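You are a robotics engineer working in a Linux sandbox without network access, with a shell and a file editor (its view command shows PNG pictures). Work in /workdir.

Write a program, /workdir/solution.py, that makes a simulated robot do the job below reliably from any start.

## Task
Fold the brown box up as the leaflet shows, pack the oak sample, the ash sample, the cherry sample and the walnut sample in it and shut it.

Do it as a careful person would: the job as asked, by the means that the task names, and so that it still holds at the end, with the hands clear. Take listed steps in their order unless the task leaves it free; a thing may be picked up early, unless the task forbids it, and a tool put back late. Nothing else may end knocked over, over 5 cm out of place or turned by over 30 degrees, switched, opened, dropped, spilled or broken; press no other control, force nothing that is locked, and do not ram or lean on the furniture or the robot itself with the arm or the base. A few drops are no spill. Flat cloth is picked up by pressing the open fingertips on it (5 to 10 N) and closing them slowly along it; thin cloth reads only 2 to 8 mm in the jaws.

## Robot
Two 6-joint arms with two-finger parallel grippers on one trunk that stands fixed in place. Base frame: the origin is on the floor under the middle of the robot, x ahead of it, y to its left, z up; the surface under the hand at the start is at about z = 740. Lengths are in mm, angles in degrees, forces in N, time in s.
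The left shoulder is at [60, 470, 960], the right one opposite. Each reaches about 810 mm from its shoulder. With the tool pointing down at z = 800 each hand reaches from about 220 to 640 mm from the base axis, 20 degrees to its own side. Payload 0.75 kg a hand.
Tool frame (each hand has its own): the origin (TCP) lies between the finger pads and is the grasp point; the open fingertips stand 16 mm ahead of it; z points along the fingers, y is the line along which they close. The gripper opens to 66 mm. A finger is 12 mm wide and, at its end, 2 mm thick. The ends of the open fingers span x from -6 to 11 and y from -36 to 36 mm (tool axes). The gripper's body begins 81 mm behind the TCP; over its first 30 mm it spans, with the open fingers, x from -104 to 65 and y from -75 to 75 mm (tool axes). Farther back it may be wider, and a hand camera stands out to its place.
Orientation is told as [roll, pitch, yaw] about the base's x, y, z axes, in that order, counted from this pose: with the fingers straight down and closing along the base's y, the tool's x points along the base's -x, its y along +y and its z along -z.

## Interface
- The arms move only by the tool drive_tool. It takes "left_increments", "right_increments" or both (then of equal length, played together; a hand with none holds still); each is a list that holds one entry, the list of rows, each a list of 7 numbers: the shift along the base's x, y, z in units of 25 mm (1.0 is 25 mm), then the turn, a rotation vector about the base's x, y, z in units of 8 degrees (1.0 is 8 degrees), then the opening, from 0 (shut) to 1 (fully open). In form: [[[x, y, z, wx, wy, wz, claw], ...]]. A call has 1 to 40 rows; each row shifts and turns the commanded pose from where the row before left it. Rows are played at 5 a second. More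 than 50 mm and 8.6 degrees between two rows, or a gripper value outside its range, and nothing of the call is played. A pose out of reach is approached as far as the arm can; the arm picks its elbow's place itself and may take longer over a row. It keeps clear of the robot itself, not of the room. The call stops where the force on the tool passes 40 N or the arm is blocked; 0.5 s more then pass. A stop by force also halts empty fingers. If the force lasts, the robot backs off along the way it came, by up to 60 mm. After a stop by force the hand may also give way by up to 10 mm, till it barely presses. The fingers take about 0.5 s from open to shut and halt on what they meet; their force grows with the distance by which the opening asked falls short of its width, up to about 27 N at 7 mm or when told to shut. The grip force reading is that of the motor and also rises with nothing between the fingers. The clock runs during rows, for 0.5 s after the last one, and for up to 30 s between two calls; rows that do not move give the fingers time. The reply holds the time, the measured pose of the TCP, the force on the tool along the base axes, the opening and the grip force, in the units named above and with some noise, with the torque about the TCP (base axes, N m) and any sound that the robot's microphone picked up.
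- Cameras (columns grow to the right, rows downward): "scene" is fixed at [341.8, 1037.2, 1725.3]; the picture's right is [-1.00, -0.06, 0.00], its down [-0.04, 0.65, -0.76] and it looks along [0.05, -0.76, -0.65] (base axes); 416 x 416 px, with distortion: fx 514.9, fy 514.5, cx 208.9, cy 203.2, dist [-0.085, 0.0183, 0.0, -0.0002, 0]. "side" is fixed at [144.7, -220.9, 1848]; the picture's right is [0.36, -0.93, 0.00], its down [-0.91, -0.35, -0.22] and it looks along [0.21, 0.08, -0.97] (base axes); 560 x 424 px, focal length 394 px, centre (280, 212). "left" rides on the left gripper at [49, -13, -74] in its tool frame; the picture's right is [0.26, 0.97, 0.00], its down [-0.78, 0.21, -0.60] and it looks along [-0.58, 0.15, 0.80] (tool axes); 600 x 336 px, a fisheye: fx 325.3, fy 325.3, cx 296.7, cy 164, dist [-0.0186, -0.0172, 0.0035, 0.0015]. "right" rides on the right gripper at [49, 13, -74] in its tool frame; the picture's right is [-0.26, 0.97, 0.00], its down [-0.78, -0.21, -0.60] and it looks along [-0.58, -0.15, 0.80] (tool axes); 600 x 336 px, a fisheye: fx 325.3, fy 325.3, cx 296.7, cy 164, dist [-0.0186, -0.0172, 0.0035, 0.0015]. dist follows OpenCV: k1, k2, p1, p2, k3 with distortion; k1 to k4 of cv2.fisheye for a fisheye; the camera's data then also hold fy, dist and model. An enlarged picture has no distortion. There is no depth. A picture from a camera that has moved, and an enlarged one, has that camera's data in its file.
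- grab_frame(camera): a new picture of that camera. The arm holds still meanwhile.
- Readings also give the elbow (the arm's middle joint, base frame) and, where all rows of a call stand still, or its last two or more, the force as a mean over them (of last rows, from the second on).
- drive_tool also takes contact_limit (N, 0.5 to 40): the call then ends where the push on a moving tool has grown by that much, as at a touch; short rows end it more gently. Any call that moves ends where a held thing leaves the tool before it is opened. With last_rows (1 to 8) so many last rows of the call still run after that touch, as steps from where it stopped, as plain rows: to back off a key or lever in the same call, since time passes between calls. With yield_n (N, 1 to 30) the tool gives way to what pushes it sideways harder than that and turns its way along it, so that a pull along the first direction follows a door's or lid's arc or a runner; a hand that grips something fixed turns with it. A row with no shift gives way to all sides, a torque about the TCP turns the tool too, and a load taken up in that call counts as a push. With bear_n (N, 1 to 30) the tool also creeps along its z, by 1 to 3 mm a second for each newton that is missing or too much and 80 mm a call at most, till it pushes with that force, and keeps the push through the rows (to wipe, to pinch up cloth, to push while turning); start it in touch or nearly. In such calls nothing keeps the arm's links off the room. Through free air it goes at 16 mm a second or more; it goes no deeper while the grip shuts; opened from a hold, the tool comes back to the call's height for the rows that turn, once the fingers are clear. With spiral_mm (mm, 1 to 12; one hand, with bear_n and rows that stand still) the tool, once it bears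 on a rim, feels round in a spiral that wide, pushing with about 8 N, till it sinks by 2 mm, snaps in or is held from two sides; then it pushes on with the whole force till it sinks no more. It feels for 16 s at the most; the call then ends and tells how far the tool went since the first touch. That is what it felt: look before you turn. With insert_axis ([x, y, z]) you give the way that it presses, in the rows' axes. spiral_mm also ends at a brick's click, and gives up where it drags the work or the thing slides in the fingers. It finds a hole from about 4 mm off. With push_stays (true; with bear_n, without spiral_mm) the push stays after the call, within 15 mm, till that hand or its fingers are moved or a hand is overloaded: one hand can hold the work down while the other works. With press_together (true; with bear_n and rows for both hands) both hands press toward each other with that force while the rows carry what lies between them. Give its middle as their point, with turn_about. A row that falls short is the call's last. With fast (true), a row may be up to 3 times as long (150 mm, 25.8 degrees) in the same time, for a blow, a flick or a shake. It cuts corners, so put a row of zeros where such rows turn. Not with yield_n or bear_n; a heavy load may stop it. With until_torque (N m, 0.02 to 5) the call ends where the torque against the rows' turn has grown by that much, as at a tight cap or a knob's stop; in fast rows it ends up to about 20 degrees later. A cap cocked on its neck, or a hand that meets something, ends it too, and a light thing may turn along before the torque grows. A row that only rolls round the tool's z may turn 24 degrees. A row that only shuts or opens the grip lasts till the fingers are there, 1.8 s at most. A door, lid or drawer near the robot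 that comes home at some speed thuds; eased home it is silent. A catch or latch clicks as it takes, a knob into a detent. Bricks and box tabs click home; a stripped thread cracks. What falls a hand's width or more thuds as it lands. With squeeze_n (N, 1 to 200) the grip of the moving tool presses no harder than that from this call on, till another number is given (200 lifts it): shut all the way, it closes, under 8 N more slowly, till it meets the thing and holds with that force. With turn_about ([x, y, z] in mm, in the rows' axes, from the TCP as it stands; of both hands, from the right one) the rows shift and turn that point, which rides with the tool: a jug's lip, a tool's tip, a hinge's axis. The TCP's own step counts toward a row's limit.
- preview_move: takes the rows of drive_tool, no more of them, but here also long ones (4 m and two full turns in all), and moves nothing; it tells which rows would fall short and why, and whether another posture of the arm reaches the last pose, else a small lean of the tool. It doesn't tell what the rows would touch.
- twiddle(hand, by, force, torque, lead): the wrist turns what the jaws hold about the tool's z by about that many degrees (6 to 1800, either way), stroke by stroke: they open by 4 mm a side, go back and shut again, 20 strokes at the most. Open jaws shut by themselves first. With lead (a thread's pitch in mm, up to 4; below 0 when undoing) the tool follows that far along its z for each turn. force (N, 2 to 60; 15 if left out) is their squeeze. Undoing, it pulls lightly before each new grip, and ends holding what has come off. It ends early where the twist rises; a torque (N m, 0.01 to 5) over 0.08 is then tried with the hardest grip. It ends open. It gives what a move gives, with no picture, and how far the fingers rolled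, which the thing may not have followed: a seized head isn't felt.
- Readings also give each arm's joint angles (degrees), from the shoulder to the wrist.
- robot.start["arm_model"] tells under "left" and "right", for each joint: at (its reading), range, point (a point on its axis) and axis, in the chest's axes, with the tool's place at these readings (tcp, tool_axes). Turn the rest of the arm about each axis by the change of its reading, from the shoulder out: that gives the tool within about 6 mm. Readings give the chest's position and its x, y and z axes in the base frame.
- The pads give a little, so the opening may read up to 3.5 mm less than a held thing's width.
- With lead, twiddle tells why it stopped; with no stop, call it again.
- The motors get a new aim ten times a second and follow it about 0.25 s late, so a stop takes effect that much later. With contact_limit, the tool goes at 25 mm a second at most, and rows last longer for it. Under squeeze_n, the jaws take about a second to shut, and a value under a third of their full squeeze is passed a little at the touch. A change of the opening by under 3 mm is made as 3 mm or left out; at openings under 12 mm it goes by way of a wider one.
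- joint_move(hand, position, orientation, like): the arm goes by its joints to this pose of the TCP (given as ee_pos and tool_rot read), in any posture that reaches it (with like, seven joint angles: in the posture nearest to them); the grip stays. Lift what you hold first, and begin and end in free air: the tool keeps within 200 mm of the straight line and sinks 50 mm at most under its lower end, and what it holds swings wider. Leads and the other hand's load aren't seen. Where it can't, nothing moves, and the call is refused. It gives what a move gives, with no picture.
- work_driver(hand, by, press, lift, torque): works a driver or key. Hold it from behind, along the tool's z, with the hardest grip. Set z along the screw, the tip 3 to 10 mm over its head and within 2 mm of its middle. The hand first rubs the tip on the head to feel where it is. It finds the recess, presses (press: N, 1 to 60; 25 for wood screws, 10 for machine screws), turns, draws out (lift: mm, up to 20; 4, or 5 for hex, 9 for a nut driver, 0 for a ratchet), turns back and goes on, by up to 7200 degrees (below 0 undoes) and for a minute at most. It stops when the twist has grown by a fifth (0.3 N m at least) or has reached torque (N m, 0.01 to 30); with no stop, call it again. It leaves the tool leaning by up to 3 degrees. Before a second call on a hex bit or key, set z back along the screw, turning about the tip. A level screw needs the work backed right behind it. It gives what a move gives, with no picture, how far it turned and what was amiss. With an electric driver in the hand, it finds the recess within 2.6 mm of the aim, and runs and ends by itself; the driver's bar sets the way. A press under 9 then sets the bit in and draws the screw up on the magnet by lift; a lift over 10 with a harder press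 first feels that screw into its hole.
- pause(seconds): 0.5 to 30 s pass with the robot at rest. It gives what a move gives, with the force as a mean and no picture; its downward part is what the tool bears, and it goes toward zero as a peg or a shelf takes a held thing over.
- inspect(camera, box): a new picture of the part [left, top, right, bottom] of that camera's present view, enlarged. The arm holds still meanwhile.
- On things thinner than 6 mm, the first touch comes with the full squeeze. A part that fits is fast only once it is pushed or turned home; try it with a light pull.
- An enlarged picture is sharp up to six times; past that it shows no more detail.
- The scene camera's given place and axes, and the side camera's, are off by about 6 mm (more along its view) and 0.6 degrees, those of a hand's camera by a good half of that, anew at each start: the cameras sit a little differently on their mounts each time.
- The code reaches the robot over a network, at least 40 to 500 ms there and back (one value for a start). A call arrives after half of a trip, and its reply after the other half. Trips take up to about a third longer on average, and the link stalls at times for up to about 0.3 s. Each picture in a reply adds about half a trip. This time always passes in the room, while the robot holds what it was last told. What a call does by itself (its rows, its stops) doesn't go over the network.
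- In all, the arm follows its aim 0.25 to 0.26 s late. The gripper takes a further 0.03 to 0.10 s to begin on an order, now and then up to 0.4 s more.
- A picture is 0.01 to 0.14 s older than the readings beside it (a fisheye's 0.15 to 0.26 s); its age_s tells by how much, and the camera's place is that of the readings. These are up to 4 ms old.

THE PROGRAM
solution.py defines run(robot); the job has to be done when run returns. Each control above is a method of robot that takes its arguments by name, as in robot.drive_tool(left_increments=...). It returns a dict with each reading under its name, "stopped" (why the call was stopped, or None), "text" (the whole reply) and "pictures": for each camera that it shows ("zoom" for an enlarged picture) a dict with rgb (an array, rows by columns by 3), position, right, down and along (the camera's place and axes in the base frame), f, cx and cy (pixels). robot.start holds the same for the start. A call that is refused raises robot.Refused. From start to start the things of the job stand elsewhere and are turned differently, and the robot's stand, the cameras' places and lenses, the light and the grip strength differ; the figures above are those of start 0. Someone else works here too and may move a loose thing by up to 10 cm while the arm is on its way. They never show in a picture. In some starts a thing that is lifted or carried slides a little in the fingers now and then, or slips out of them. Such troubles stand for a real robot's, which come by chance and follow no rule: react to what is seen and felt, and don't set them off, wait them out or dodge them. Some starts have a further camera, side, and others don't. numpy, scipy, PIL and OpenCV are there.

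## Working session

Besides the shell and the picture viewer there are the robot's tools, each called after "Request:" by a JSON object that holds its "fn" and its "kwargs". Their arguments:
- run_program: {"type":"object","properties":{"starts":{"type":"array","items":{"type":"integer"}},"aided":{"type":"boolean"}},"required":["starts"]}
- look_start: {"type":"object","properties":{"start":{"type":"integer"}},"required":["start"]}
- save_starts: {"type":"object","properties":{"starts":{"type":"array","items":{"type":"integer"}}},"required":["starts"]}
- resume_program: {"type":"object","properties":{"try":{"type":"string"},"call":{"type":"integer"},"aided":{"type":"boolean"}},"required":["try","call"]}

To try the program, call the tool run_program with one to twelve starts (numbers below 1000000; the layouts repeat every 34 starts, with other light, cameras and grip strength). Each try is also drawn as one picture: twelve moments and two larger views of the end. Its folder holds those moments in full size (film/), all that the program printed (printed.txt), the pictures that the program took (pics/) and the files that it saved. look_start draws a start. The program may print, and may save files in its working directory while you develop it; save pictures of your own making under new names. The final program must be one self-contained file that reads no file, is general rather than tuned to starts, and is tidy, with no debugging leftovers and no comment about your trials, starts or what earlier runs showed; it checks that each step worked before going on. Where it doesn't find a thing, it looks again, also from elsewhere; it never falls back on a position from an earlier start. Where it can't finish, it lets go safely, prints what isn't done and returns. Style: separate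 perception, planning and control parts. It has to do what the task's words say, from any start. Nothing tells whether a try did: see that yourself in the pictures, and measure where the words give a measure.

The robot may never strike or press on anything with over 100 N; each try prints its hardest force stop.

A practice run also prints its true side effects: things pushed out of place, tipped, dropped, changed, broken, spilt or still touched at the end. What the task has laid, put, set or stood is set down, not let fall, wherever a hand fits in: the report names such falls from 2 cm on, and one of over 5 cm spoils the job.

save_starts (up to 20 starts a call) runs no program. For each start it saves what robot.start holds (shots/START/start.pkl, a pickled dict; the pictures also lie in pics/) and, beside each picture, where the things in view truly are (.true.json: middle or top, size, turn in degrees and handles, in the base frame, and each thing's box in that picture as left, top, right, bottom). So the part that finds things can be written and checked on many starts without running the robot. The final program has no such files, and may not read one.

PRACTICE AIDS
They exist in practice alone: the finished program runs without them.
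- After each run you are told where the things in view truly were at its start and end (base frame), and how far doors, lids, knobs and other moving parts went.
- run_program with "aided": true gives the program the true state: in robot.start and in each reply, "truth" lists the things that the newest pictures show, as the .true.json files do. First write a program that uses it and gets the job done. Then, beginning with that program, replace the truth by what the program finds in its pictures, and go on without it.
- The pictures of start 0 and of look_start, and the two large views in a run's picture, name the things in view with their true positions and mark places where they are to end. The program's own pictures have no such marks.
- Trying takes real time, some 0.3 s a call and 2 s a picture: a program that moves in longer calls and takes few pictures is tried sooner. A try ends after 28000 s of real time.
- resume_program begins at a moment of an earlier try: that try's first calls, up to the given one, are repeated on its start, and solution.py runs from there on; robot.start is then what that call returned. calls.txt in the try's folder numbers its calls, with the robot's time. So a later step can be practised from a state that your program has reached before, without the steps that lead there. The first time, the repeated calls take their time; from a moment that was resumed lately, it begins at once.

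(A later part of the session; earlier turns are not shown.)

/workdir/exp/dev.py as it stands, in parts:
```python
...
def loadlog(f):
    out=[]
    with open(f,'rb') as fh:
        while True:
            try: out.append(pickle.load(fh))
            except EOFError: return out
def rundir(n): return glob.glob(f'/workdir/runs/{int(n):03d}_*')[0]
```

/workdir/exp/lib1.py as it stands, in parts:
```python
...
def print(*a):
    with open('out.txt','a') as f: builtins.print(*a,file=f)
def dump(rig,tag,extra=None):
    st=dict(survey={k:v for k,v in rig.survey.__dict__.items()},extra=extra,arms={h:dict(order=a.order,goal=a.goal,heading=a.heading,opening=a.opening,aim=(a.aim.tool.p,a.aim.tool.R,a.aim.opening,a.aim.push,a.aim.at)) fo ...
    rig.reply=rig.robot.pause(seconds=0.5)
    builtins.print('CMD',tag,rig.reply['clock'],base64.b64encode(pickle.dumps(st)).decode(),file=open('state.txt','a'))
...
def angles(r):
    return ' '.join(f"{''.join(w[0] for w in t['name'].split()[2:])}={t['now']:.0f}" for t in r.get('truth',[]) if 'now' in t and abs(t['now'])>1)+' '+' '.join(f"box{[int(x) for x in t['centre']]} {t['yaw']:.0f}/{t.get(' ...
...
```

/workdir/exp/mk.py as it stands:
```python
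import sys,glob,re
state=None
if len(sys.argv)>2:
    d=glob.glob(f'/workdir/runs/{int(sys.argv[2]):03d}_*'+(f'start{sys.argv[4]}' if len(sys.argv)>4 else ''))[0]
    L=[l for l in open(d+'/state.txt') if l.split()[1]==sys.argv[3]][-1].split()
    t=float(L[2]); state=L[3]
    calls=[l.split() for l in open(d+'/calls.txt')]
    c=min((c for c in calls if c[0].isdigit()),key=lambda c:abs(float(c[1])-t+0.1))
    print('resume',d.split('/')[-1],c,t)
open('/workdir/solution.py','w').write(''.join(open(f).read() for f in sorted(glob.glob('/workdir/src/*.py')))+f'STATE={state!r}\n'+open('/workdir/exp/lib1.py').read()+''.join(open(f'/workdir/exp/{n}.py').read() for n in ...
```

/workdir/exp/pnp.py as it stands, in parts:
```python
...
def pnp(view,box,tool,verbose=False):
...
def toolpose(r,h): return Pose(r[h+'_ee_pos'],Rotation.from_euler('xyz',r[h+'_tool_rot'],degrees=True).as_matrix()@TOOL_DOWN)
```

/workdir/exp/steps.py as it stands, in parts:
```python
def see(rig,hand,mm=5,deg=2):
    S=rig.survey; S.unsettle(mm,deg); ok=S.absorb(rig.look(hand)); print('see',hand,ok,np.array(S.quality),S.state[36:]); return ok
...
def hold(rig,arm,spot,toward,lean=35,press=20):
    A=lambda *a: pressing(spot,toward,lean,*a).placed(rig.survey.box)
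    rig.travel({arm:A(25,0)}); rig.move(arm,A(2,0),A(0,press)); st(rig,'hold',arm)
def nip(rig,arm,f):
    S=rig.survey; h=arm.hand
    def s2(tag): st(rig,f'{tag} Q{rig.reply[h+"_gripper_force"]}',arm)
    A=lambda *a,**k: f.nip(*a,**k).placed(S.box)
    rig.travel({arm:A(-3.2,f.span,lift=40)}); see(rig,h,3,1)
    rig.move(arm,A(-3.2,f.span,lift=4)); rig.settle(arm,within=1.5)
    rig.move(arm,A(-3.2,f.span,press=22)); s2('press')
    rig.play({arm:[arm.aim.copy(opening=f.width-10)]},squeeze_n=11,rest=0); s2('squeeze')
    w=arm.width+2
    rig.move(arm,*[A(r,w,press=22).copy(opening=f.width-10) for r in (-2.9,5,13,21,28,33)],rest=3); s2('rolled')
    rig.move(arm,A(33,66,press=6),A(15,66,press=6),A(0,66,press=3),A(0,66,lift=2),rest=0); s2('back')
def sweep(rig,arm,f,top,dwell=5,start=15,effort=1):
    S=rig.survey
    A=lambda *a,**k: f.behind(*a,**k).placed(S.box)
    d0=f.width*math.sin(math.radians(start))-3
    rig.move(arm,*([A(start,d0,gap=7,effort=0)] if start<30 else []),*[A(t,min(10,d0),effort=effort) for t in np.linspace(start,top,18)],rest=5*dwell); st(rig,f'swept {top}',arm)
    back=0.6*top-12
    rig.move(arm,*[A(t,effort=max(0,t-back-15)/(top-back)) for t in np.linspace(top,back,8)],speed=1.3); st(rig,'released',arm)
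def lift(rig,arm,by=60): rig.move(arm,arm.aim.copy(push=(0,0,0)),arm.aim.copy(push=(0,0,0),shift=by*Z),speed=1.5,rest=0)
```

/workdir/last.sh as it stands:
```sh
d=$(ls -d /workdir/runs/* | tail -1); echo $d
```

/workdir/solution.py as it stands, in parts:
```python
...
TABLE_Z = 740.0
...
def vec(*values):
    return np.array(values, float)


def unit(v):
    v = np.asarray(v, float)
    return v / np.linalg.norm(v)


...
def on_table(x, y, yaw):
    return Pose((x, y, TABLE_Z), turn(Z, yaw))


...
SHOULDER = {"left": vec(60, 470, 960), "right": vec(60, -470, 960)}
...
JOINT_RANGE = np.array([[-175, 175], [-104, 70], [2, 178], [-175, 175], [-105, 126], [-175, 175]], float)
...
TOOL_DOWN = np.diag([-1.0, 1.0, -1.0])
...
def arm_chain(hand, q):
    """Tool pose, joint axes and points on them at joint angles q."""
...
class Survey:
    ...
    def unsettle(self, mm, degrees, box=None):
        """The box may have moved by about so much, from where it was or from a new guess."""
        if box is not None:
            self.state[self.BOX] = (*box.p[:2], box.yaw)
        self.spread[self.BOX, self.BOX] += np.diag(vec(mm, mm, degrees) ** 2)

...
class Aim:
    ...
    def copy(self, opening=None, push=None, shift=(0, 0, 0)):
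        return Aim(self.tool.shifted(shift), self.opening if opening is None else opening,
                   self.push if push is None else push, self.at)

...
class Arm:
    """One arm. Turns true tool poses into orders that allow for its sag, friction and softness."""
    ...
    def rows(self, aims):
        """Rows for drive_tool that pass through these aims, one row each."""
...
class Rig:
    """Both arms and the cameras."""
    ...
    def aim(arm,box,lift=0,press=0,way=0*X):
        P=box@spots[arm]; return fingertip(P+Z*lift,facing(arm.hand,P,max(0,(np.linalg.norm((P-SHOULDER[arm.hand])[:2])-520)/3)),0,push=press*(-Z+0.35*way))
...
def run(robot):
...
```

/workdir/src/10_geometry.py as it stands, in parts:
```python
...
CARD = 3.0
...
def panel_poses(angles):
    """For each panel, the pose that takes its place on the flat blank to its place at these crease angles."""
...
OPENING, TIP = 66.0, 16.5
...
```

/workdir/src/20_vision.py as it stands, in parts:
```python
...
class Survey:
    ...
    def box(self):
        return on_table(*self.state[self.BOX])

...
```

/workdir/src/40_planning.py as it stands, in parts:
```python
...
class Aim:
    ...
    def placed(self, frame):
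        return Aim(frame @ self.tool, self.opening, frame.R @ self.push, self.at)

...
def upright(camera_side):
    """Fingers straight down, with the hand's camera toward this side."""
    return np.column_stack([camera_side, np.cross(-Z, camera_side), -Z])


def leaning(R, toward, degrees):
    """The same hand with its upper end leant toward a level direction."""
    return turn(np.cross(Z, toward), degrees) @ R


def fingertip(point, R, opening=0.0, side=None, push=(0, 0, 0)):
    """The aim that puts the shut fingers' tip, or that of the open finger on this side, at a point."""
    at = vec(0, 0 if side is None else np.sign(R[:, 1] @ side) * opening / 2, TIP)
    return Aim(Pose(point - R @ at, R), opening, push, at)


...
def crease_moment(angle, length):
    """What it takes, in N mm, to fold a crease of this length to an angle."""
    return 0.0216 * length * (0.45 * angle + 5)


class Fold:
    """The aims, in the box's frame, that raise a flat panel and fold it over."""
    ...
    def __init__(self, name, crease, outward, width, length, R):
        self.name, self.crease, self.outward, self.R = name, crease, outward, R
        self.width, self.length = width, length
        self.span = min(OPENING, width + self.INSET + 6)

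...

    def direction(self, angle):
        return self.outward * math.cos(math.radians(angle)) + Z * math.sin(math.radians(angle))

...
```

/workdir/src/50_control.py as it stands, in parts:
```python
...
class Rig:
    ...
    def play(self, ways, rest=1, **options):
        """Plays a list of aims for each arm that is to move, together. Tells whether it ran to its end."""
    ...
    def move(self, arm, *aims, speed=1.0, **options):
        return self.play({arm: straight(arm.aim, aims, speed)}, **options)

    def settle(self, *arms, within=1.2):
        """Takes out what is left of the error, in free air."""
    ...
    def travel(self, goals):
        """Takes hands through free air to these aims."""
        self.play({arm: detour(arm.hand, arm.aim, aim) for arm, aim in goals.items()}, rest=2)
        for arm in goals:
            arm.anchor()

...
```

View /workdir/runs/023_start0/film.png

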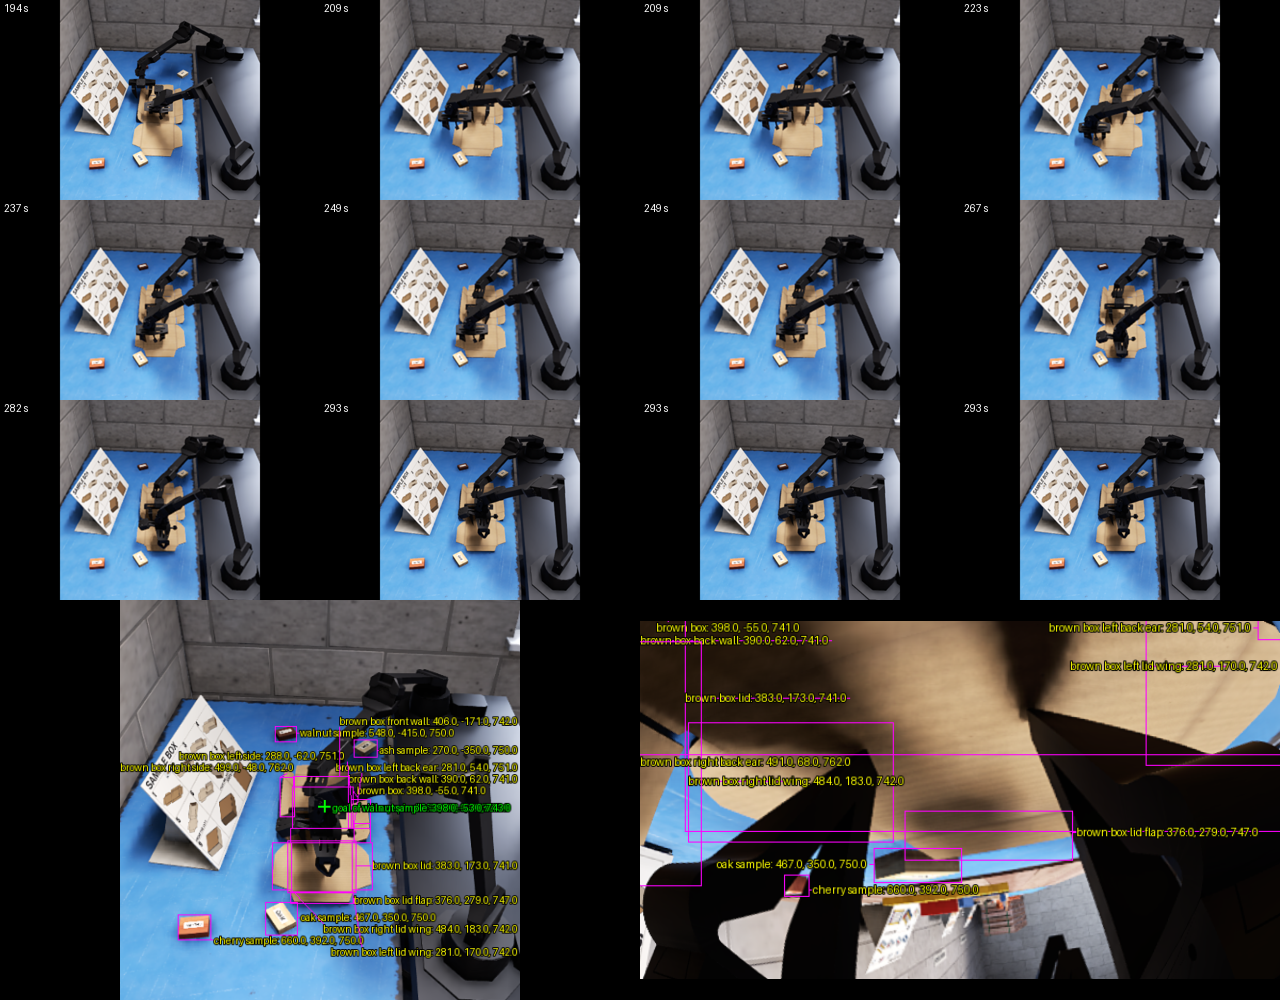

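```bash
cd /workdir; cat > /tmp/a.py <<'EOF'
exec(open('/workdir/exp/pnp.py').read())
for n in (19,23):
    for arms,r in loadlog(rundir(n)+'/log.pkl'):
        for h,a in arms.items():
            if a['moved'] and -a['push'][2]>20 and abs(a['at'][1])>5:
                T=toolpose(r,h); F=np.array(r[h+'_contact_force']); M=np.array(r[h+'_moment'])*1000
                f=T.R.T@F; m=T.R.T@M
                # moment about tip centre
                mt=m-np.cross([0,0,TIP],f)
                print(n,h,'at',a['at'],'f',f,'m',mt,'y of load',round(mt[0]/f[2],1),'w',r[h+'_gripper_width'],'q',a['joints'])
EOF
python3 /tmp/a.py
```

```text
19 right at [ 0.  33.  16.5] f [ -6.   -1.6 -30.9] m [733.9 423.   71.3] y of load -23.7 w 64.0 q [ 39.   61.9  46.2   5.8  68.  -55.6]
19 right at [ 0.  33.  16.5] f [ -4.2  -1.5 -27.8] m [-494.8  287.7  -54.2] y of load 17.8 w 57.1 q [ 38.8  62.   46.    5.9  67.7 -55.8]
19 right at [ 0.  29.6 16.5] f [ -3.3 -17.  -10.1] m [-277.    23.9 -152.3] y of load 27.3 w 40.0 q [ 49.9  42.8  90.9 -52.4  22.7  -2.9]
19 right at [  0.  -28.2  16.5] f [  8.   31.4 -20. ] m [ 901.7 -120.3 -121.1] y of load -45.0 w 51.8 q [ 49.7  49.7  76.2  24.1  79.  -52.2]
23 left at [  0.  -29.1  16.5] f [ -3.7  -8.4 -30.8] m [-1007.7   308.8   -52.8] y of load 32.7 w 56.5 q [ 23.1  43.   84.9  18.4  49.7 -74.1]
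23 left at [  0.  -29.1  16.5] f [ -4.2  -4.1 -27. ] m [-247.1  275.7    4.3] y of load 9.1 w 50.5 q [ 23.   43.2  84.4  18.3  49.7 -74.4]
23 left at [  0.  -28.8  16.5] f [  1.5  -0.3 -28.6] m [146.1 -97.6 -13. ] y of load -5.1 w 56.7 q [ 25.1  24.3 122.6   7.8  31.4  25.8]
23 left at [  0.  -28.8  16.5] f [ -0.   -2.8 -29.3] m [608.1 160.3  41.6] y of load -20.8 w 49.0 q [ 25.3  24.4 122.5   8.1  31.1  25.9]
```

```bash
cd /workdir; cat > exp/dry.py <<'EOF'
"""dry run of solution.py-like builds: python3 exp/dry.py steps+eN [x y yaw]  (kinematics only)"""
import sys,glob
from scipy.spatial import cKDTree
for _f in sorted(glob.glob('/workdir/src/*.py')): exec(compile(open(_f).read(),_f,'exec'))
import builtins
exec(open('/workdir/exp/lib1.py').read()); print=builtins.print; signal.alarm(250)
def _box(x0,x1,y,z0,z1,d=9):
    g=[np.linspace(a,b,max(2,int(abs(b-a)/d)+1)) for a,b in ((x0,x1),(-y,y),(z0,z1))]
    P=np.stack(np.meshgrid(*g,indexing='ij'),-1); m=np.ones(P.shape[:3],bool); m[1:-1,1:-1,1:-1]=False; return P[m]
BODY=np.vstack([_box(-20,20,76,-72,-100),_box(42,65,28,-66,-88),_box(-113,-60,25,-115,-158),_box(-60,-30,20,-100,-130),_box(-36,20,30,-81,-215)])
def cloud(hand,q,w):
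    T,ax,pts=arm_chain(hand,q); F=[]
    for z in np.linspace(TIP,-72,10):
        t=(TIP-z); F+=[(sx*min(27,5.5+t*.31),sy*(w/2+o),z) for sx in(-1,1) for sy in (-1,1) for o in (t*.11,min(30,2+t*.49))]
    u=unit(pts[3]-pts[2]); a=unit(np.cross(u,Z+.01*X)); b=np.cross(u,a)
    arm=[pts[3]-u*s+35*(a*np.cos(t)+b*np.sin(t)) for s in np.arange(-20,320,15) for t in np.arange(0,6.28,.5)]
    return T@np.vstack([BODY,F]),np.array(arm)
M={}
def _m(k,v): M[k]=min(M.get(k,1e9),float(v))
def _play(self,ways,rest=1,**o):
    count=max(len(a) for a in ways.values())+rest
    for i in range(count):
        for arm,aims in ways.items():
            before=arm.order.copy(); arm.rows([aims[min(i,len(aims)-1)]]); arm.joints=arm.goal; arm.width=arm.opening if 'squeeze_n' not in o and (arm.opening>50 or arm.aim.push[2]>-15) else max(arm.opening,arm.width-3*('squeeze_n' in o)*2)
            h=arm.hand[0]
            for q in (arm.goal,arm.order):
                _m(h+'pitch',q[4]); _m(h+'range',np.minimum(q-JOINT_RANGE[:,0],JOINT_RANGE[:,1]-q).min()); _m(h+'elbow',q[2]-11.3)
                P,_=cloud(arm.hand,q,arm.width); low=P[P[:,2]<890]
                if len(low): _m(h+'body',low[:,0].min()-177)
                if q is arm.goal: _m(h+'hull',P[:len(BODY),2].min()-TABLE_Z); _m(h+'leaf',580-P[:,0].max())
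            _m(h+'-step',-np.abs(arm.order-before).max())
        if i%2==0 or i==count-1:
            for k in ('goal','order'):
                A,B=(np.vstack(cloud(a.hand,getattr(a,k),a.width)) for a in self.arms.values())
                _m('gap',cKDTree(A).query(B,distance_upper_bound=150)[0].min())
    CLOCK[0]+=count*.2+.9
    return True
CLOCK=[0]
Rig.play=_play; Rig.settle=lambda *a,**k:None; Arm.anchor=lambda s:None; Rig.look=lambda s,c:None
LIM=dict(pitch=22,range=12,elbow=18,body=15,hull=25,leaf=15,gap=45); LIM['-step']=-14
def st(rig,tag,*a):
    bad={k:round(v) for k,v in M.items() if v<LIM[k if k=='gap' else k[1:]]}
    if bad: print(tag,bad)
    M.clear()
class _D(dict):
    def __missing__(s,k): return 0
class Fake:
    def __init__(s):
        s.start=_D()
        for h in SHOULDER:
            q=vec(40,20,80,0,80,40); T=arm_chain(h,q)[0]
            s.start.update({h+'_ee_pos':T.p,h+'_tool_rot':Rotation.from_matrix(T.R@TOOL_DOWN).as_euler('xyz',degrees=True),h+'_joint angles':np.insert(q,2,0),h+'_gripper_width':66,h+'_contact_force':[0,0,0]})
    def pause(s,**k): return s.start
BOX=[float(x) for x in sys.argv[2:5]] or [400,-50,0]
def restore(robot):
    rig=Rig(robot); rig.survey.unsettle(0,0,on_table(*BOX)); return rig
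for n in sys.argv[1].split('+'): exec(compile(open(f'/workdir/exp/{n}.py').read(),n,'exec'))
zoom=dump=see=lambda *a,**k:None
run(Fake()); print('time',round(CLOCK[0]))
EOF
timeout 280 python3 exp/dry.py steps+e15 399 -34 2
```

```text
hold {'rrange': 0, 'gap': 38, 'lleaf': 12}
press Q0 {'lleaf': 7}
squeeze Q0 {'lleaf': 7}
rolled Q0 {'lpitch': 7, 'lleaf': 8, 'l-step': -44, 'gap': 1}
back Q0 {'lpitch': 7, 'lleaf': 9, 'l-step': -41, 'gap': 1}
swept 140 {'lleaf': 14, 'gap': 2}
released {'gap': 2}
swept 160 {'gap': 1}
released {'gap': 4}
swept 178 {'gap': 1}
released {'gap': 3}
press Q0 {'gap': 6}
rolled Q0 {'gap': 3}
back Q0 {'gap': 2}
swept 140 {'gap': 4}
released {'gap': 3}
swept 178 {'gap': 4}
released {'gap': 4}
time 98
```

```bash
cd /workdir; python3 - <<'EOF'
s=open('exp/steps.py').read()
s=s.replace("def nip(rig,arm,f):","def nip(rig,arm,f,top=30):").replace("for r in (-2.9,5,13,21,28,33)]","for r in (-2.9,*np.linspace(3,top,5))],speed=.8").replace("A(33,66,press=6)","A(top,66,press=6)").replace("squeeze_n=11","squeeze_n=9")
s=s.replace("speed=.8,rest=3","speed=.8,rest=3")
open('exp/steps.py','w').write(s)
EOF
cat > exp/e15.py <<'EOF'
def run(robot):
    rig=restore(robot); S=rig.survey; L,R=rig.arms['left'],rig.arms['right']
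    S.angles={'side+':54,'side-':22}
    lift(rig,R); lift(rig,L)
    f=Fold('wing+',vec(82,245,0),X,42.2,161,upright(-Y))
    rig.travel({L:f.nip(0,60,lift=80).placed(S.box)}); st(rig,'go')
    hold(rig,R,vec(0,152,0),-Y,50)
    nip(rig,L,f,24)
    sweep(rig,L,f,140,start=12)
    sweep(rig,L,f,160,start=75)
    sweep(rig,L,f,178,start=85)
    lift(rig,L)
    f=Fold('flap',vec(0,314.6,0),Y,41.6,155,upright(-X))
    nip(rig,L,f,24)
    sweep(rig,L,f,140,start=12)
    sweep(rig,L,f,178,start=75)
    lift(rig,L)
    zoom(rig,'scene',S.box@vec(0,200,0),200)
EOF
timeout 280 python3 exp/dry.py steps+e15 399 -34 2
```

```text
go {'lleaf': 11}
hold {'rrange': 6, 'rhull': 10}
press Q0 {'lleaf': 6}
squeeze Q0 {'lleaf': 6}
rolled Q0 {'lleaf': 7}
back Q0 {'lleaf': 8}
swept 140 {'lleaf': 14}
swept 160 {'gap': 45}
swept 140 {'gap': 42}
swept 178 {'gap': 43}
time 97
```

```bash
cd /workdir; sed -i 's/-Y,50)/-Y,45)/; s/vec(0,152,0)/vec(0,150,0)/' exp/e15.py; python3 exp/mk.py steps+e15 20 s110
```

```text
resume 020_start0 ['80', '195.6', 's', 'pause'] 195.6
```

Request:
{"fn": "resume_program", "kwargs": {"try": "020_start0", "call": 80, "aided": true}}

```text
start 0: the program ran to its end; ended at 303 s after 37 calls; force stops 0; side effects: sample box lid is still touched; picture: runs/024_start0/film.png
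truly, at the start (base frame, mm): brown box middle [342.0, -49.0, 741.0], turned 9.0 degrees; oak sample middle [439.0, 334.0, 750.0], turned 92.0 degrees; brown box inside top [342.0, -47.0, 743.0], turned 9.0 degrees; ash sample middle [270.0, -350.0, 750.0], turned 50.0 degrees; cherry sample middle [660.0, 392.0, 750.0], turned 11.0 degrees; walnut sample middle [548.0, -415.0, 750.0], turned -151.0 degrees; brown box right lid wing middle [407.0, 195.0, 741.0], turned to 0.0 degrees (shut 90.0, open 0.0); brown box right back ear middle [435.0, 83.0, 741.0], turned to 0.0 degrees (shut 90.0, open 0.0); brown box lid middle [308.0, 177.0, 741.0], turned to 0.0 degrees (shut 90.0, open 0.0); brown box back wall middle [325.0, 66.0, 741.0], turned to -0.0 degrees (shut 90.0, open 0.0); brown box inner wall middle [369.0, -220.0, 741.0], turned to 0.0 degrees (shut 90.0, open 0.0); brown box wall top middle [365.0, -192.0, 741.0], turned to -0.0 degrees (shut 90.0, open 0.0); brown box front wall middle [360.0, -164.0, 741.0], turned to -0.0 degrees (shut 90.0, open 0.0); brown box right front ear middle [471.0, -148.0, 741.0], turned to -0.0 degrees (shut 90.0, open 0.0); brown box lid flap middle [291.0, 282.0, 741.0], turned to 0.0 degrees (shut 90.0, open 0.0); brown box right side middle [453.0, -32.0, 741.0], turned to 0.0 degrees (shut 90.0, open 0.0)
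truly, at the end (base frame, mm): brown box middle [405.0, -33.0, 742.0], turned 2.0 degrees; oak sample middle [468.0, 352.0, 750.0], turned 128.0 degrees; brown box inside top [405.0, -31.0, 743.0], turned 2.0 degrees; ash sample middle [270.0, -350.0, 750.0], turned 50.0 degrees; cherry sample middle [660.0, 392.0, 750.0], turned 11.0 degrees; walnut sample middle [548.0, -415.0, 750.0], turned -151.0 degrees; brown box back wall middle [402.0, 84.0, 741.0], turned to -0.1 degrees (shut 90.0, open 0.0); brown box lid middle [398.0, 195.0, 741.0], turned to 0.2 degrees (shut 90.0, open 0.0); brown box right back ear middle [503.0, 87.0, 762.0], turned to -0.0 degrees (shut 90.0, open 0.0); brown box left back ear middle [292.0, 80.0, 751.0], turned to 0.1 degrees (shut 90.0, open 0.0); brown box lid flap middle [394.0, 302.0, 742.0], turned to 0.2 degrees (shut 90.0, open 0.0); brown box right lid wing middle [499.0, 202.0, 742.0], turned to 1.1 degrees (shut 90.0, open 0.0); brown box left lid wing middle [296.0, 195.0, 742.0], turned to 0.3 degrees (shut 90.0, open 0.0); brown box right side middle [507.0, -29.0, 762.0], turned to 54.0 degrees (shut 90.0, open 0.0); brown box left side middle [296.0, -36.0, 751.0], turned to 22.4 degrees (shut 90.0, open 0.0); brown box front wall middle [409.0, -149.0, 742.0], turned to 0.0 degrees (shut 90.0, open 0.0)
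truly, parts that move: brown box right lid wing turns from 90 (shut) to 0 (open) degrees: 0 at the start, 0 to 1.2 on the way, 1.1 at the end; brown box right back ear turns from 90 (shut) to 0 (open) degrees: 0 at the start, 0 to 0 on the way, -0 at the end; brown box lid turns from 90 (shut) to 0 (open) degrees: 0 at the start, -0.3 to 0.2 on the way, 0.2 at the end; brown box back wall turns from 90 (shut) to 0 (open) degrees: -0 at the start, -0.2 to 0.3 on the way, -0.1 at the end; brown box inner wall turns from 90 (shut) to 0 (open) degrees: 0 at the start, 0 to 0 on the way, -0 at the end; brown box wall top turns from 90 (shut) to 0 (open) degrees: -0 at the start, -0 to -0 on the way, 0 at the end; brown box front wall turns from 90 (shut) to 0 (open) degrees: -0 at the start, -0 to -0 on the way, 0 at the end; brown box right front ear turns from 90 (shut) to 0 (open) degrees: -0 at the start, -0 to -0 on the way, 0 at the end
```

```bash
cd /workdir; d=$(./last.sh); cut -c1-200 $d/out.txt
```

```text
go rs=54 box[404, -35, 741] 2/0  
hold r at[  3.6 146.9   1.8] err[ 3.6 -3.1 -1.2] r[ 0.1  0.8 -0.5] F[-5.  -9.2 29.2] w51.0 rs=54 ls=22 box[405, -34, 742] 2/0  
see left True [ 94.  125.    0.1   1.2] [398.6 -33.5   1.6]
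press Q0.0 l at[ 71.6 246.6   1.9] err[-0.4  1.6 -1.1] r[ 0.3  0.4 -0.1] F[-8.2  3.8 28. ] w56.9 rs=54 ls=22 box[405, -34, 742] 2/0  
squeeze Q7.6 l at[ 74.3 246.5   1.2] err[ 2.3  1.5 -1.8] r[ 0.1 -0.2 -0.1] F[-1.2  1.5 26.1] w51.1 rs=54 ls=22 box[405, -34, 742] 2/0  
rolled Q0.1 l at[ 67.8 246.   -2.2] err[-4.2  1.  -5.2] r[0.4 0.6 0.1] F[ 8.7 -1.4 15.2] w31.9 rlw=1 rs=54 ls=22 box[405, -34, 742] 2/0  
back Q0.0 l at[ 72.2 245.5   6.3] err[0.2 0.5 1.3] r[0.3 0.3 0. ] F[-4.1  2.4  1.3] w66.0 rlw=1 rs=54 ls=22 box[405, -34, 742] 2/0  
swept 140 l at[ 39.5 243.   13.9] err[-16.7  -2.  -11.2] r[ 1.2  2.1 -0.9] F[ 3.3 -1.2 -2. ] w66.0 rlw=1 rs=54 ls=22 box[405, -33, 742] 2/0  
released l at[ 93.6 247.8  28.6] err[-1.3  2.8 -1.2] r[0.3 0.5 0.4] F[-4.2  3.9  1.8] w66.0 rlw=1 rs=54 ls=22 box[405, -33, 742] 2/0  
swept 160 l at[ 40.3 243.3   1.8] err[-13.3  -1.7 -11.6] r[ 1.1  1.9 -0.7] F[-0.2 -0.1  7.3] w66.0 rlw=1 rs=54 ls=22 box[405, -33, 742] 2/0  
released l at[ 85.  246.5  29.8] err[-1.7  1.5 -2.1] r[0.3 0.6 0.2] F[-4.8  3.4  1.1] w66.0 rlw=1 rs=54 ls=22 box[405, -33, 742] 2/0  
swept 178 l at[ 42.5 242.5   1.5] err[-8.9 -2.5 -2.5] r[ 0.6  1.1 -0.4] F[-5.7  2.1 18.7] w65.0 rlw=1 rs=54 ls=22 box[405, -33, 742] 2/0  
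released l at[ 79.2 245.9  30.1] err[-1.7  0.9 -2.1] r[0.3 0.6 0.2] F[-4.   3.   1.8] w66.0 rlw=1 rs=54 ls=22 box[405, -33, 742] 2/0  
see left True [49.  76.   0.2  0.7] [399.2 -32.5   1.6]
press Q0.0 l at[ -1.9 305.5   1.4] err[-1.9  0.9 -1.6] r[ 0.4  0.4 -0.1] F[ 0.   1.  29.3] w56.9 rlw=1 rs=54 ls=22 box[405, -33, 742] 2/0  
squeeze Q8.0 l at[ -1.9 305.6   1.4] err[-1.9  1.  -1.6] r[ 0.4  0.4 -0.1] F[-1.1  2.2 25.9] w56.7 rlw=1 rs=54 ls=22 box[405, -33, 742] 2/0  
rolled Q0.0 l at[ -5.6 294.4  -3.4] err[ -5.6 -10.2  -6.4] r[-0.2  0.1 -1.6] F[-1.2  2.8 13.7] w30.8 rlw=1 rs=54 ls=22 box[405, -33, 742] 2/0  
back Q0.1 l at[  3.4 301.7   7.8] err[ 3.4 -2.9  2.8] r[-0.5 -0.7 -0. ] F[ 4.2 -1.7 -3.2] w66.0 rlw=1 rs=54 ls=22 box[405, -33, 742] 2/0  
swept 140 l at[ -4.4 277.4  24. ] err[ -4.4 -11.7  -0.8] r[-0.5 -0.3 -1. ] F[-3.3  1.8  1.3] w66.0 rlw=1 rs=54 ls=22 box[405, -33, 742] 2/0  
released l at[  3.  325.7  31.6] err[ 3.  -1.6  2.4] r[-0.5 -0.8  0. ] F[ 3.8 -3.  -3.1] w66.0 rlw=1 rs=54 ls=22 box[405, -33, 742] 2/0  
swept 178 l at[ -6.  279.2   1.5] err[-6.  -5.4 -2.5] r[ 0.1  0.5 -0.6] F[-6.7  4.   8.8] w65.5 rlw=1 rs=54 ls=22 box[405, -33, 742] 2/0  
released l at[  4.3 312.   33.7] err[ 4.3 -1.6  2.1] r[-0.4 -0.5  0.1] F[ 4.1 -2.7 -2.9] w66.0 rlw=1 rs=54 ls=22 box[405, -33, 742] 2/0  
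```

```bash
cd /workdir; python3 - <<'EOF'
s=open('src/40_planning.py').read()
a=s.index("        self.span = min"); b=s.index("    def direction")
s=s[:a]+'''        self.span = width + self.INSET - 1

    def nip(self, roll, opening, lift=0.0, out=0.0, press=0.0, inward=0.0):
        """One finger presses inside the crease; the other takes the free edge and rises as the hand rolls."""
        R = leaning(self.R, -self.outward, roll)
        return fingertip(self.crease + (out - self.INSET) * self.outward + (CARD + lift) * Z, R, opening,
                         -self.outward, -press * Z - inward * self.outward)

'''+s[b:]
open('src/40_planning.py','w').write(s)
s=open('exp/steps.py').read()
a=s.index("def nip("); b=s.index("def sweep(")
s=s[:a]+'''def nip(rig,arm,f,top=30):
    S=rig.survey; h=arm.hand
    def s2(tag): st(rig,f'{tag} Q{rig.reply[h+"_gripper_force"]}',arm)
    A=lambda *a,**k: f.nip(*a,**k).placed(S.box)
    r0=-3.5
    rig.travel({arm:A(r0,f.span,lift=40,out=7)}); see(rig,h,3,1)
    for attempt in range(3):
        rig.move(arm,A(r0,f.span,lift=4,out=7)); rig.settle(arm,within=1.5)
        rig.move(arm,A(r0,f.span,out=7,press=6),A(r0,f.span,out=-1,press=6,inward=6),speed=.6); s2('slid')
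        rig.move(arm,A(r0,f.span,press=22,inward=5),rest=0)
        rig.play({arm:[arm.aim.copy(opening=f.width-10)]},squeeze_n=10,rest=0); s2('squeeze')
        w=arm.width+2
        rig.move(arm,*[A(r,w,press=22,inward=5).copy(opening=f.width-10) for r in np.linspace(0,top,6)],speed=.8,rest=3); s2('rolled')
        held=arm.width>w-9
        rig.move(arm,A(top,66,press=6),A(top/2,66,press=6),A(0,66,press=3),A(0,66,lift=2),rest=0); s2('back')
        if held: return
'''+s[b:]
open('exp/steps.py','w').write(s)
EOF
python3 exp/mk.py steps+e15 20 s110
```

```text
resume 020_start0 ['80', '195.6', 's', 'pause'] 195.6
```

Request:
{"fn": "resume_program", "kwargs": {"try": "020_start0", "call": 80, "aided": true}}

```text
start 0: the program ran to its end; ended at 320 s after 44 calls; force stops 0; side effects: sample box lid is still touched; picture: runs/025_start0/film.png
truly, at the start (base frame, mm): brown box middle [342.0, -49.0, 741.0], turned 9.0 degrees; oak sample middle [439.0, 334.0, 750.0], turned 92.0 degrees; brown box inside top [342.0, -47.0, 743.0], turned 9.0 degrees; ash sample middle [270.0, -350.0, 750.0], turned 50.0 degrees; cherry sample middle [660.0, 392.0, 750.0], turned 11.0 degrees; walnut sample middle [548.0, -415.0, 750.0], turned -151.0 degrees; brown box right lid wing middle [407.0, 195.0, 741.0], turned to 0.0 degrees (shut 90.0, open 0.0); brown box right back ear middle [435.0, 83.0, 741.0], turned to 0.0 degrees (shut 90.0, open 0.0); brown box lid middle [308.0, 177.0, 741.0], turned to 0.0 degrees (shut 90.0, open 0.0); brown box back wall middle [325.0, 66.0, 741.0], turned to -0.0 degrees (shut 90.0, open 0.0); brown box inner wall middle [369.0, -220.0, 741.0], turned to 0.0 degrees (shut 90.0, open 0.0); brown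 box wall top middle [365.0, -192.0, 741.0], turned to -0.0 degrees (shut 90.0, open 0.0); brown box front wall middle [360.0, -164.0, 741.0], turned to -0.0 degrees (shut 90.0, open 0.0); brown box right front ear middle [471.0, -148.0, 741.0], turned to -0.0 degrees (shut 90.0, open 0.0); brown box lid flap middle [291.0, 282.0, 741.0], turned to 0.0 degrees (shut 90.0, open 0.0); brown box right side middle [453.0, -32.0, 741.0], turned to 0.0 degrees (shut 90.0, open 0.0)
truly, at the end (base frame, mm): brown box middle [405.0, -34.0, 742.0], turned 2.0 degrees; oak sample middle [467.0, 351.0, 750.0], turned 126.0 degrees; brown box inside top [405.0, -32.0, 743.0], turned 2.0 degrees; ash sample middle [270.0, -350.0, 750.0], turned 50.0 degrees; cherry sample middle [660.0, 392.0, 750.0], turned 11.0 degrees; walnut sample middle [548.0, -415.0, 750.0], turned -151.0 degrees; brown box back wall middle [401.0, 83.0, 741.0], turned to -0.1 degrees (shut 90.0, open 0.0); brown box lid middle [397.0, 194.0, 741.0], turned to 0.2 degrees (shut 90.0, open 0.0); brown box lid flap middle [394.0, 277.0, 762.0], turned to 101.4 degrees (shut 90.0, open 0.0); brown box right back ear middle [502.0, 86.0, 762.0], turned to -0.0 degrees (shut 90.0, open 0.0); brown box right lid wing middle [474.0, 201.0, 760.0], turned to 103.3 degrees (shut 90.0, open 0.0); brown box left back ear middle [291.0, 78.0, 751.0], turned to 0.1 degrees (shut 90.0, open 0.0); brown box left lid wing middle [295.0, 194.0, 742.0], turned to 0.4 degrees (shut 90.0, open 0.0); brown box right side middle [506.0, -30.0, 762.0], turned to 53.9 degrees (shut 90.0, open 0.0); brown box left side middle [295.0, -38.0, 751.0], turned to 22.5 degrees (shut 90.0, open 0.0); brown box front wall middle [409.0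, -150.0, 742.0], turned to 0.0 degrees (shut 90.0, open 0.0)
truly, parts that move: brown box right lid wing turns from 90 (shut) to 0 (open) degrees: 0 at the start, 0 to 172 on the way, 103.3 at the end; brown box right back ear turns from 90 (shut) to 0 (open) degrees: 0 at the start, 0 to 0 on the way, -0 at the end; brown box lid turns from 90 (shut) to 0 (open) degrees: 0 at the start, -0.3 to 0.3 on the way, 0.2 at the end; brown box back wall turns from 90 (shut) to 0 (open) degrees: -0 at the start, -0.2 to 0.3 on the way, -0.1 at the end; brown box inner wall turns from 90 (shut) to 0 (open) degrees: 0 at the start, 0 to 0 on the way, -0 at the end; brown box wall top turns from 90 (shut) to 0 (open) degrees: -0 at the start, -0 to -0 on the way, 0 at the end; brown box front wall turns from 90 (shut) to 0 (open) degrees: -0 at the start, -0 to -0 on the way, 0 at the end; brown box right front ear turns from 90 (shut) to 0 (open) degrees: -0 at the start, -0 to -0 on the way, 0 at the end
```

```bash
cd /workdir; d=$(./last.sh); cut -c1-200 $d/out.txt | sed 's/rs=54 ls=22//'
```

```text
go rs=54 box[404, -35, 741] 2/0  
hold r at[  4.5 147.4   1.8] err[ 4.5 -2.6 -1.2] r[ 0.5  0.7 -0.5] F[-4.2 -7.5 28.3] w51.1  box[405, -34, 742] 2/0  
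see left True [ 90.  123.    0.1   1.1] [398.5 -34.    1.6]
slid Q4.4 l at[ 71.9 243.9   1.5] err[ 0.9 -1.1 -1.5] r[-0.  -0.5 -0.2] F[12.2 -0.6  1.4] w52.6  box[405, -34, 742] 2/0  
squeeze Q8.7 l at[ 72.6 244.    1. ] err[ 0.6 -1.  -2. ] r[ 0.2 -0.4 -0.3] F[ 4.8  1.3 21.3] w51.1  box[405, -34, 742] 2/0  
rolled Q0.1 l at[ 63.5 244.   -2.1] err[-8.5 -1.  -5.1] r[ 0.7  0.9 -0.4] F[ 6.2 -1.2 20.8] w32.4 rlw=7  box[405, -34, 742] 2/0  
back Q0.1 l at[ 71.4 245.5   5.3] err[-0.6  0.5  0.3] r[-0.   0.2 -0.1] F[-3.5  3.1  1. ] w65.7 rlw=7  box[405, -34, 742] 2/0  
slid Q4.0 l at[ 71.6 244.6   1.9] err[ 0.6 -0.4 -1.1] r[ 0.3 -0.3 -0.2] F[14.3 -3.6  3.4] w52.0 rlw=7  box[405, -34, 742] 2/0  
squeeze Q7.8 l at[ 72.9 244.7   1.2] err[ 0.9 -0.3 -1.8] r[ 0.3 -0.3 -0.2] F[ 1.2  3.6 22.1] w49.5 rlw=7  box[405, -34, 742] 2/0  
rolled Q8.0 l at[ 72.1 244.3   1.1] err[ 0.1 -0.7 -1.9] r[ 0.  -0.   0.1] F[14.1 -3.8 17.7] w46.9 rlw=40  box[405, -34, 742] 2/0  
back Q0.0 l at[ 71.7 245.    5.2] err[-0.3  0.   0.2] r[ 0.1  0.2 -0.1] F[-3.9  2.8  1. ] w65.5 rlw=16  box[405, -34, 742] 2/0  
swept 140 l at[ 49.2 242.7  21.2] err[-7.  -2.3 -3.9] r[ 0.5  0.7 -0.6] F[ 5.2 -2.1  0.2] w66.0 rlw=150  box[405, -34, 742] 2/0  
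released l at[ 93.9 244.5  27.8] err[-1.  -0.5 -2. ] r[0.1 0.3 0.1] F[-3.1  2.2  1.4] w65.5 rlw=87  box[405, -34, 742] 2/0  
swept 160 l at[ 47.8 242.1   6.3] err[-5.8 -2.9 -7.1] r[ 0.5  0.6 -0.4] F[ 2.8 -0.2  7.5] w66.0 rlw=172  box[405, -34, 742] 2/0  
released l at[ 85.7 245.4  30.1] err[-1.   0.4 -1.7] r[0.3 0.3 0. ] F[-5.4  3.7  0.4] w65.5 rlw=102  box[405, -34, 742] 2/0  
swept 178 l at[ 49.6 240.6   5.7] err[-1.8 -4.4  1.7] r[-0.2 -0.1 -0.3] F[-1.7  1.2 20.6] w65.2 rlw=172  box[405, -34, 742] 2/0  
released l at[ 79.9 245.7  30.5] err[-1.   0.7 -1.7] r[ 0.1  0.2 -0. ] F[-2.6  2.1  1.6] w65.5 rlw=104  box[405, -34, 742] 2/0  
see left True [35.  76.   0.1  0.5] [398.6 -32.7   1.8]
slid Q0.4 l at[ -1.1 303.9   2. ] err[-1.1  0.3 -1. ] r[ 0.4  0.2 -0.3] F[-1.9 10.5  9.6] w50.5 rlw=103  box[405, -34, 742] 2/0  
squeeze Q8.0 l at[ -0.9 304.    1.5] err[-0.9 -0.6 -1.5] r[ 0.5  0.4 -0.3] F[ 0.1  6.3 25.1] w50.5 rlw=103  box[405, -34, 742] 2/0  
rolled Q8.6 l at[ -0.9 302.    1.1] err[-0.9 -2.6 -1.9] r[ 0.3 -0.1 -0.2] F[-1.1  7.  25.7] w48.3 lf=34 rlw=103  box[405, -34, 742] 2/0  
back Q0.1 l at[  1.6 305.3   5.3] err[1.6 0.7 0.3] r[-0.1 -0.1 -0. ] F[ 3.4 -2.  -3.6] w65.8 lf=12 rlw=103  box[405, -34, 742] 2/0  
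swept 140 l at[ -4.2 282.7  22.4] err[-4.2 -6.4 -2.4] r[-0.   0.2 -0.7] F[-2.2  4.4  2. ] w66.0 lf=146 rlw=103  box[405, -34, 742] 2/0  
released l at[  0.6 327.6  29.2] err[ 0.6  0.3 -0. ] r[-0.   0.1  0.5] F[ 3.7 -2.9 -2.2] w65.8 lf=85 rlw=103  box[405, -34, 742] 2/0  
swept 178 l at[ -5. 280.   6.] err[-5.  -4.5  1.9] r[ 0.1  0.4 -0.4] F[-5.   2.4 20. ] w66.0 lf=172 rlw=103  box[405, -34, 742] 2/0  
released l at[  0.7 313.6  31.9] err[ 0.7 -0.   0.2] r[0.2 0.1 0.2] F[ 3.9 -3.3 -2.3] w65.8 lf=102 rlw=103  box[405, -34, 742] 2/0  
```

```bash
cd /workdir
cat >> src/40_planning.py <<'EOF'


def ear_aim(side, end, angle, effort=1.0):
    """The shut fingers behind an ear of this side (-1, 1) at this end of the box, with the ear at this angle."""
    def direction(degrees):
        return end * Y * math.cos(math.radians(degrees)) - side * X * math.sin(math.radians(degrees))
    hinge, reach = vec(side * 92, end * 88.2, 28), 39.0
    push = effort * direction(angle + 90) * crease_moment(max(angle, 0), 45) / reach
    return fingertip(hinge + reach * direction(angle), leaning(upright(end * Y), end * Y, 25), push=push)


def on_front(raised, rolled, place):
    """A point on the outside of the front wall or the inner wall, and the way into the card there."""
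    panel = panel_poses({"front": raised, "top": rolled / 2, "inner": rolled / 2})["front" if place < 0 else "inner"]
    return panel @ vec(0, -141.6 - place if place < 0 else -148.5 - place, 0), panel.R @ Z


def rolling_aim(R, raised, rolled, place, tilt, gap=0.0, opening=OPENING, finger=-Y):
    """One fingertip on the inner wall, so far from its crease."""
    point, normal = on_front(raised, rolled, place)
    push = normal * crease_moment(rolled / 2, 170) / (place + 4) * (gap == 0)
    return fingertip(point - gap * normal, leaning(R, -Y, tilt), opening, finger, push)


def straddling_aim(R, raised, rolled, place, below):
    """One fingertip on the inner wall and the other on the front wall, so far below its top."""
    inner, normal = on_front(raised, rolled, place)
    across = inner - on_front(raised, rolled, -below)[0]
    tilt = math.degrees(math.atan2(across[2], across[1]))
    push = Z * normal[2] * crease_moment(rolled / 2, 170) / (place + 4)
    return fingertip(inner, leaning(R, -Y, tilt), np.linalg.norm(across), Y, push)
EOF
cat >> exp/steps.py <<'EOF'
def side(rig,arm,s,y=-55):
    f=Fold('side',vec(s*86.5,y,0),s*X,50.5,176,upright(-Y))
    nip(rig,arm,f,27); sweep(rig,arm,f,138,6,start=12); lift(rig,arm,45)
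    rig.survey.angles['side'+'+-'[s<0]]=80
def ear(rig,arm,s,end,top=135):
    A=lambda *a: ear_aim(s,end,*a).placed(rig.survey.box)
    rig.travel({arm:A(-38).copy(shift=45*Z)})
    rig.move(arm,*[A(t) for t in np.linspace(-38,top,12)],speed=.8,rest=20); st(rig,'ear',arm)
    rig.move(arm,*[A(t,0) for t in np.linspace(top,45,6)],A(45,0).copy(shift=45*Z),speed=1.2); st(rig,'ear free')
    rig.survey.angles[('front','back')[end>0]+' ear'+'+-'[s<0]]=78
def front1(rig,arm):
    S=rig.survey; R=upright(-X)
    f=Fold('inner',vec(0,-148.5,0),-Y,48.1,170,R)
    nip(rig,arm,f,27)
    A=lambda *a,**k: rolling_aim(R,*a,**k).placed(S.box)
    P=lambda y,z: fingertip(vec(0,y,z),leaning(R,-Y,30),OPENING,-Y).placed(S.box)
    rig.move(arm,P(-204,6)); rig.move(arm,P(-202,2.5),P(-191,2.5),speed=.6); st(rig,'under',arm)
    rig.move(arm,A(10,12,40,30),A(25,18,30,30),A(45,22,20,30),A(70,25,12,30),speed=.7); st(rig,'70',arm)
    rig.move(arm,A(90,28,10,30),speed=.7); st(rig,'90',arm)
    rig.move(arm,A(92,50,15,30),A(92,75,20,28),speed=.6); st(rig,'75',arm)
    rig.move(arm,A(92,100,24,24),A(92,115,26,20),speed=.6,rest=20); st(rig,'115',arm)
    rig.move(arm,A(85,95,24,24),A(70,80,24,28),A(52,65,24,30,gap=6),speed=.8); st(rig,'free',arm)
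    lift(rig,arm,40)
def front2(rig,arm):
    S=rig.survey; R=upright(-X)
    A=lambda *a,**k: rolling_aim(R,*a,finger=Y,**k).placed(S.box)
    V=lambda *a: straddling_aim(R,*a).placed(S.box)
    rig.move(arm,A(54,66,28,40,gap=30,opening=50),A(54,66,28,40,gap=6,opening=50)); st(rig,'over',arm)
    rig.move(arm,A(62,76,28,42,opening=44),V(72,88,28,5),V(82,90,29,7),V(90,92,30,10),speed=.5); st(rig,'V90',arm)
    rig.move(arm,V(90,115,31,16),V(90,135,32,22),speed=.5); st(rig,'V135',arm)
    rig.move(arm,V(90,158,33,29),V(90,180,33,33),speed=.5,rest=3); st(rig,'V180',arm)
    rig.play({arm:[arm.aim.copy(opening=0)]},squeeze_n=200,rest=3); st(rig,'pinch',arm); print(rig.reply['text'][-300:])
    rig.play({arm:[arm.aim.copy(opening=35)]},rest=2); st(rig,'open',arm)
    lift(rig,arm,60)
EOF
cat > exp/e16.py <<'EOF'
def run(robot):
    rig=restore(robot); S=rig.survey; L,R=rig.arms['left'],rig.arms['right']
    hold(rig,L,vec(0,62,0),Y,40)
    side(rig,R,1); side(rig,R,-1); dump(rig,'sides')
    ear(rig,R,1,-1); ear(rig,R,-1,-1); zoom(rig,'side',S.box@vec(0,-80,0),170); dump(rig,'ears')
    front1(rig,R); zoom(rig,'side',S.box@vec(0,-80,0),170); dump(rig,'front1')
    front2(rig,R); zoom(rig,'side',S.box@vec(0,-80,0),170); dump(rig,'front2')
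EOF
timeout 280 python3 exp/dry.py steps+e16 391 -54 3
```

```text
slid Q0 {'rrange': 4, 'rleaf': -11}
squeeze Q0 {'rrange': 4, 'rleaf': -4}
rolled Q0 {'rrange': 7, 'rleaf': 0, 'gap': 4}
back Q0 {'rrange': 10, 'rleaf': 0, 'gap': 1}
swept 138 {'rrange': 11, 'rleaf': 5, 'gap': 4}
released {'gap': 4}
slid Q0 {'gap': 20}
squeeze Q0 {'gap': 37}
rolled Q0 {'gap': 6}
back Q0 {'gap': 4}
swept 138 {'gap': 4}
released {'gap': 4}
ear {'rleaf': -12, 'gap': 20}Traceback (most recent call last):
  File "/workdir/exp/dry.py", line 59, in <module>
    run(Fake()); print('time',round(CLOCK[0]))
    ~~~^^^^^^^^
  File "e16", line 7, in run
    def _box(x0,x1,y,z0,z1,d=9):
        ^^^^^^^^^^^^^
  File "steps", line 71, in front2
TypeError: 'int' object is not subscriptable
```

```bash
cd /workdir; sed -i "s/580-P\[:,0\].max()/575-(P[:,0]-0.45*(P[:,2]-740)).max()/; s/def __missing__(s,k): return 0/def __missing__(s,k): return ''/" exp/dry.py; sed -i "s/50.5,176,upright(-Y))/50.5,176,upright(Y))/" exp/steps.py; timeout 280 python3 exp/dry.py steps+e16 391 -54 3
```

```text
slid Q {'rrange': 4}
squeeze Q {'rrange': 4}
rolled Q {'rrange': 7}
back Q {'rrange': 10}
swept 138 {'rrange': 11, 'gap': 36}
released {'gap': 43}
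slid Q {'gap': 30}

time 162
```

```bash
cd /workdir; sed -i 's/vec(0,62,0),Y,40/vec(0,72,0),Y,42/' exp/e16.py; timeout 280 python3 exp/dry.py steps+e16 391 -54 3; python3 exp/mk.py steps+e16 19 dragged
```

```text
hold {'lhull': 24}
slid Q {'rrange': 4}
squeeze Q {'rrange': 4}
rolled Q {'rrange': 7}
back Q {'rrange': 10}
swept 138 {'rrange': 11}

time 162
resume 019_start0 ['26', '44.0', 's', 'pause'] 44.0
```

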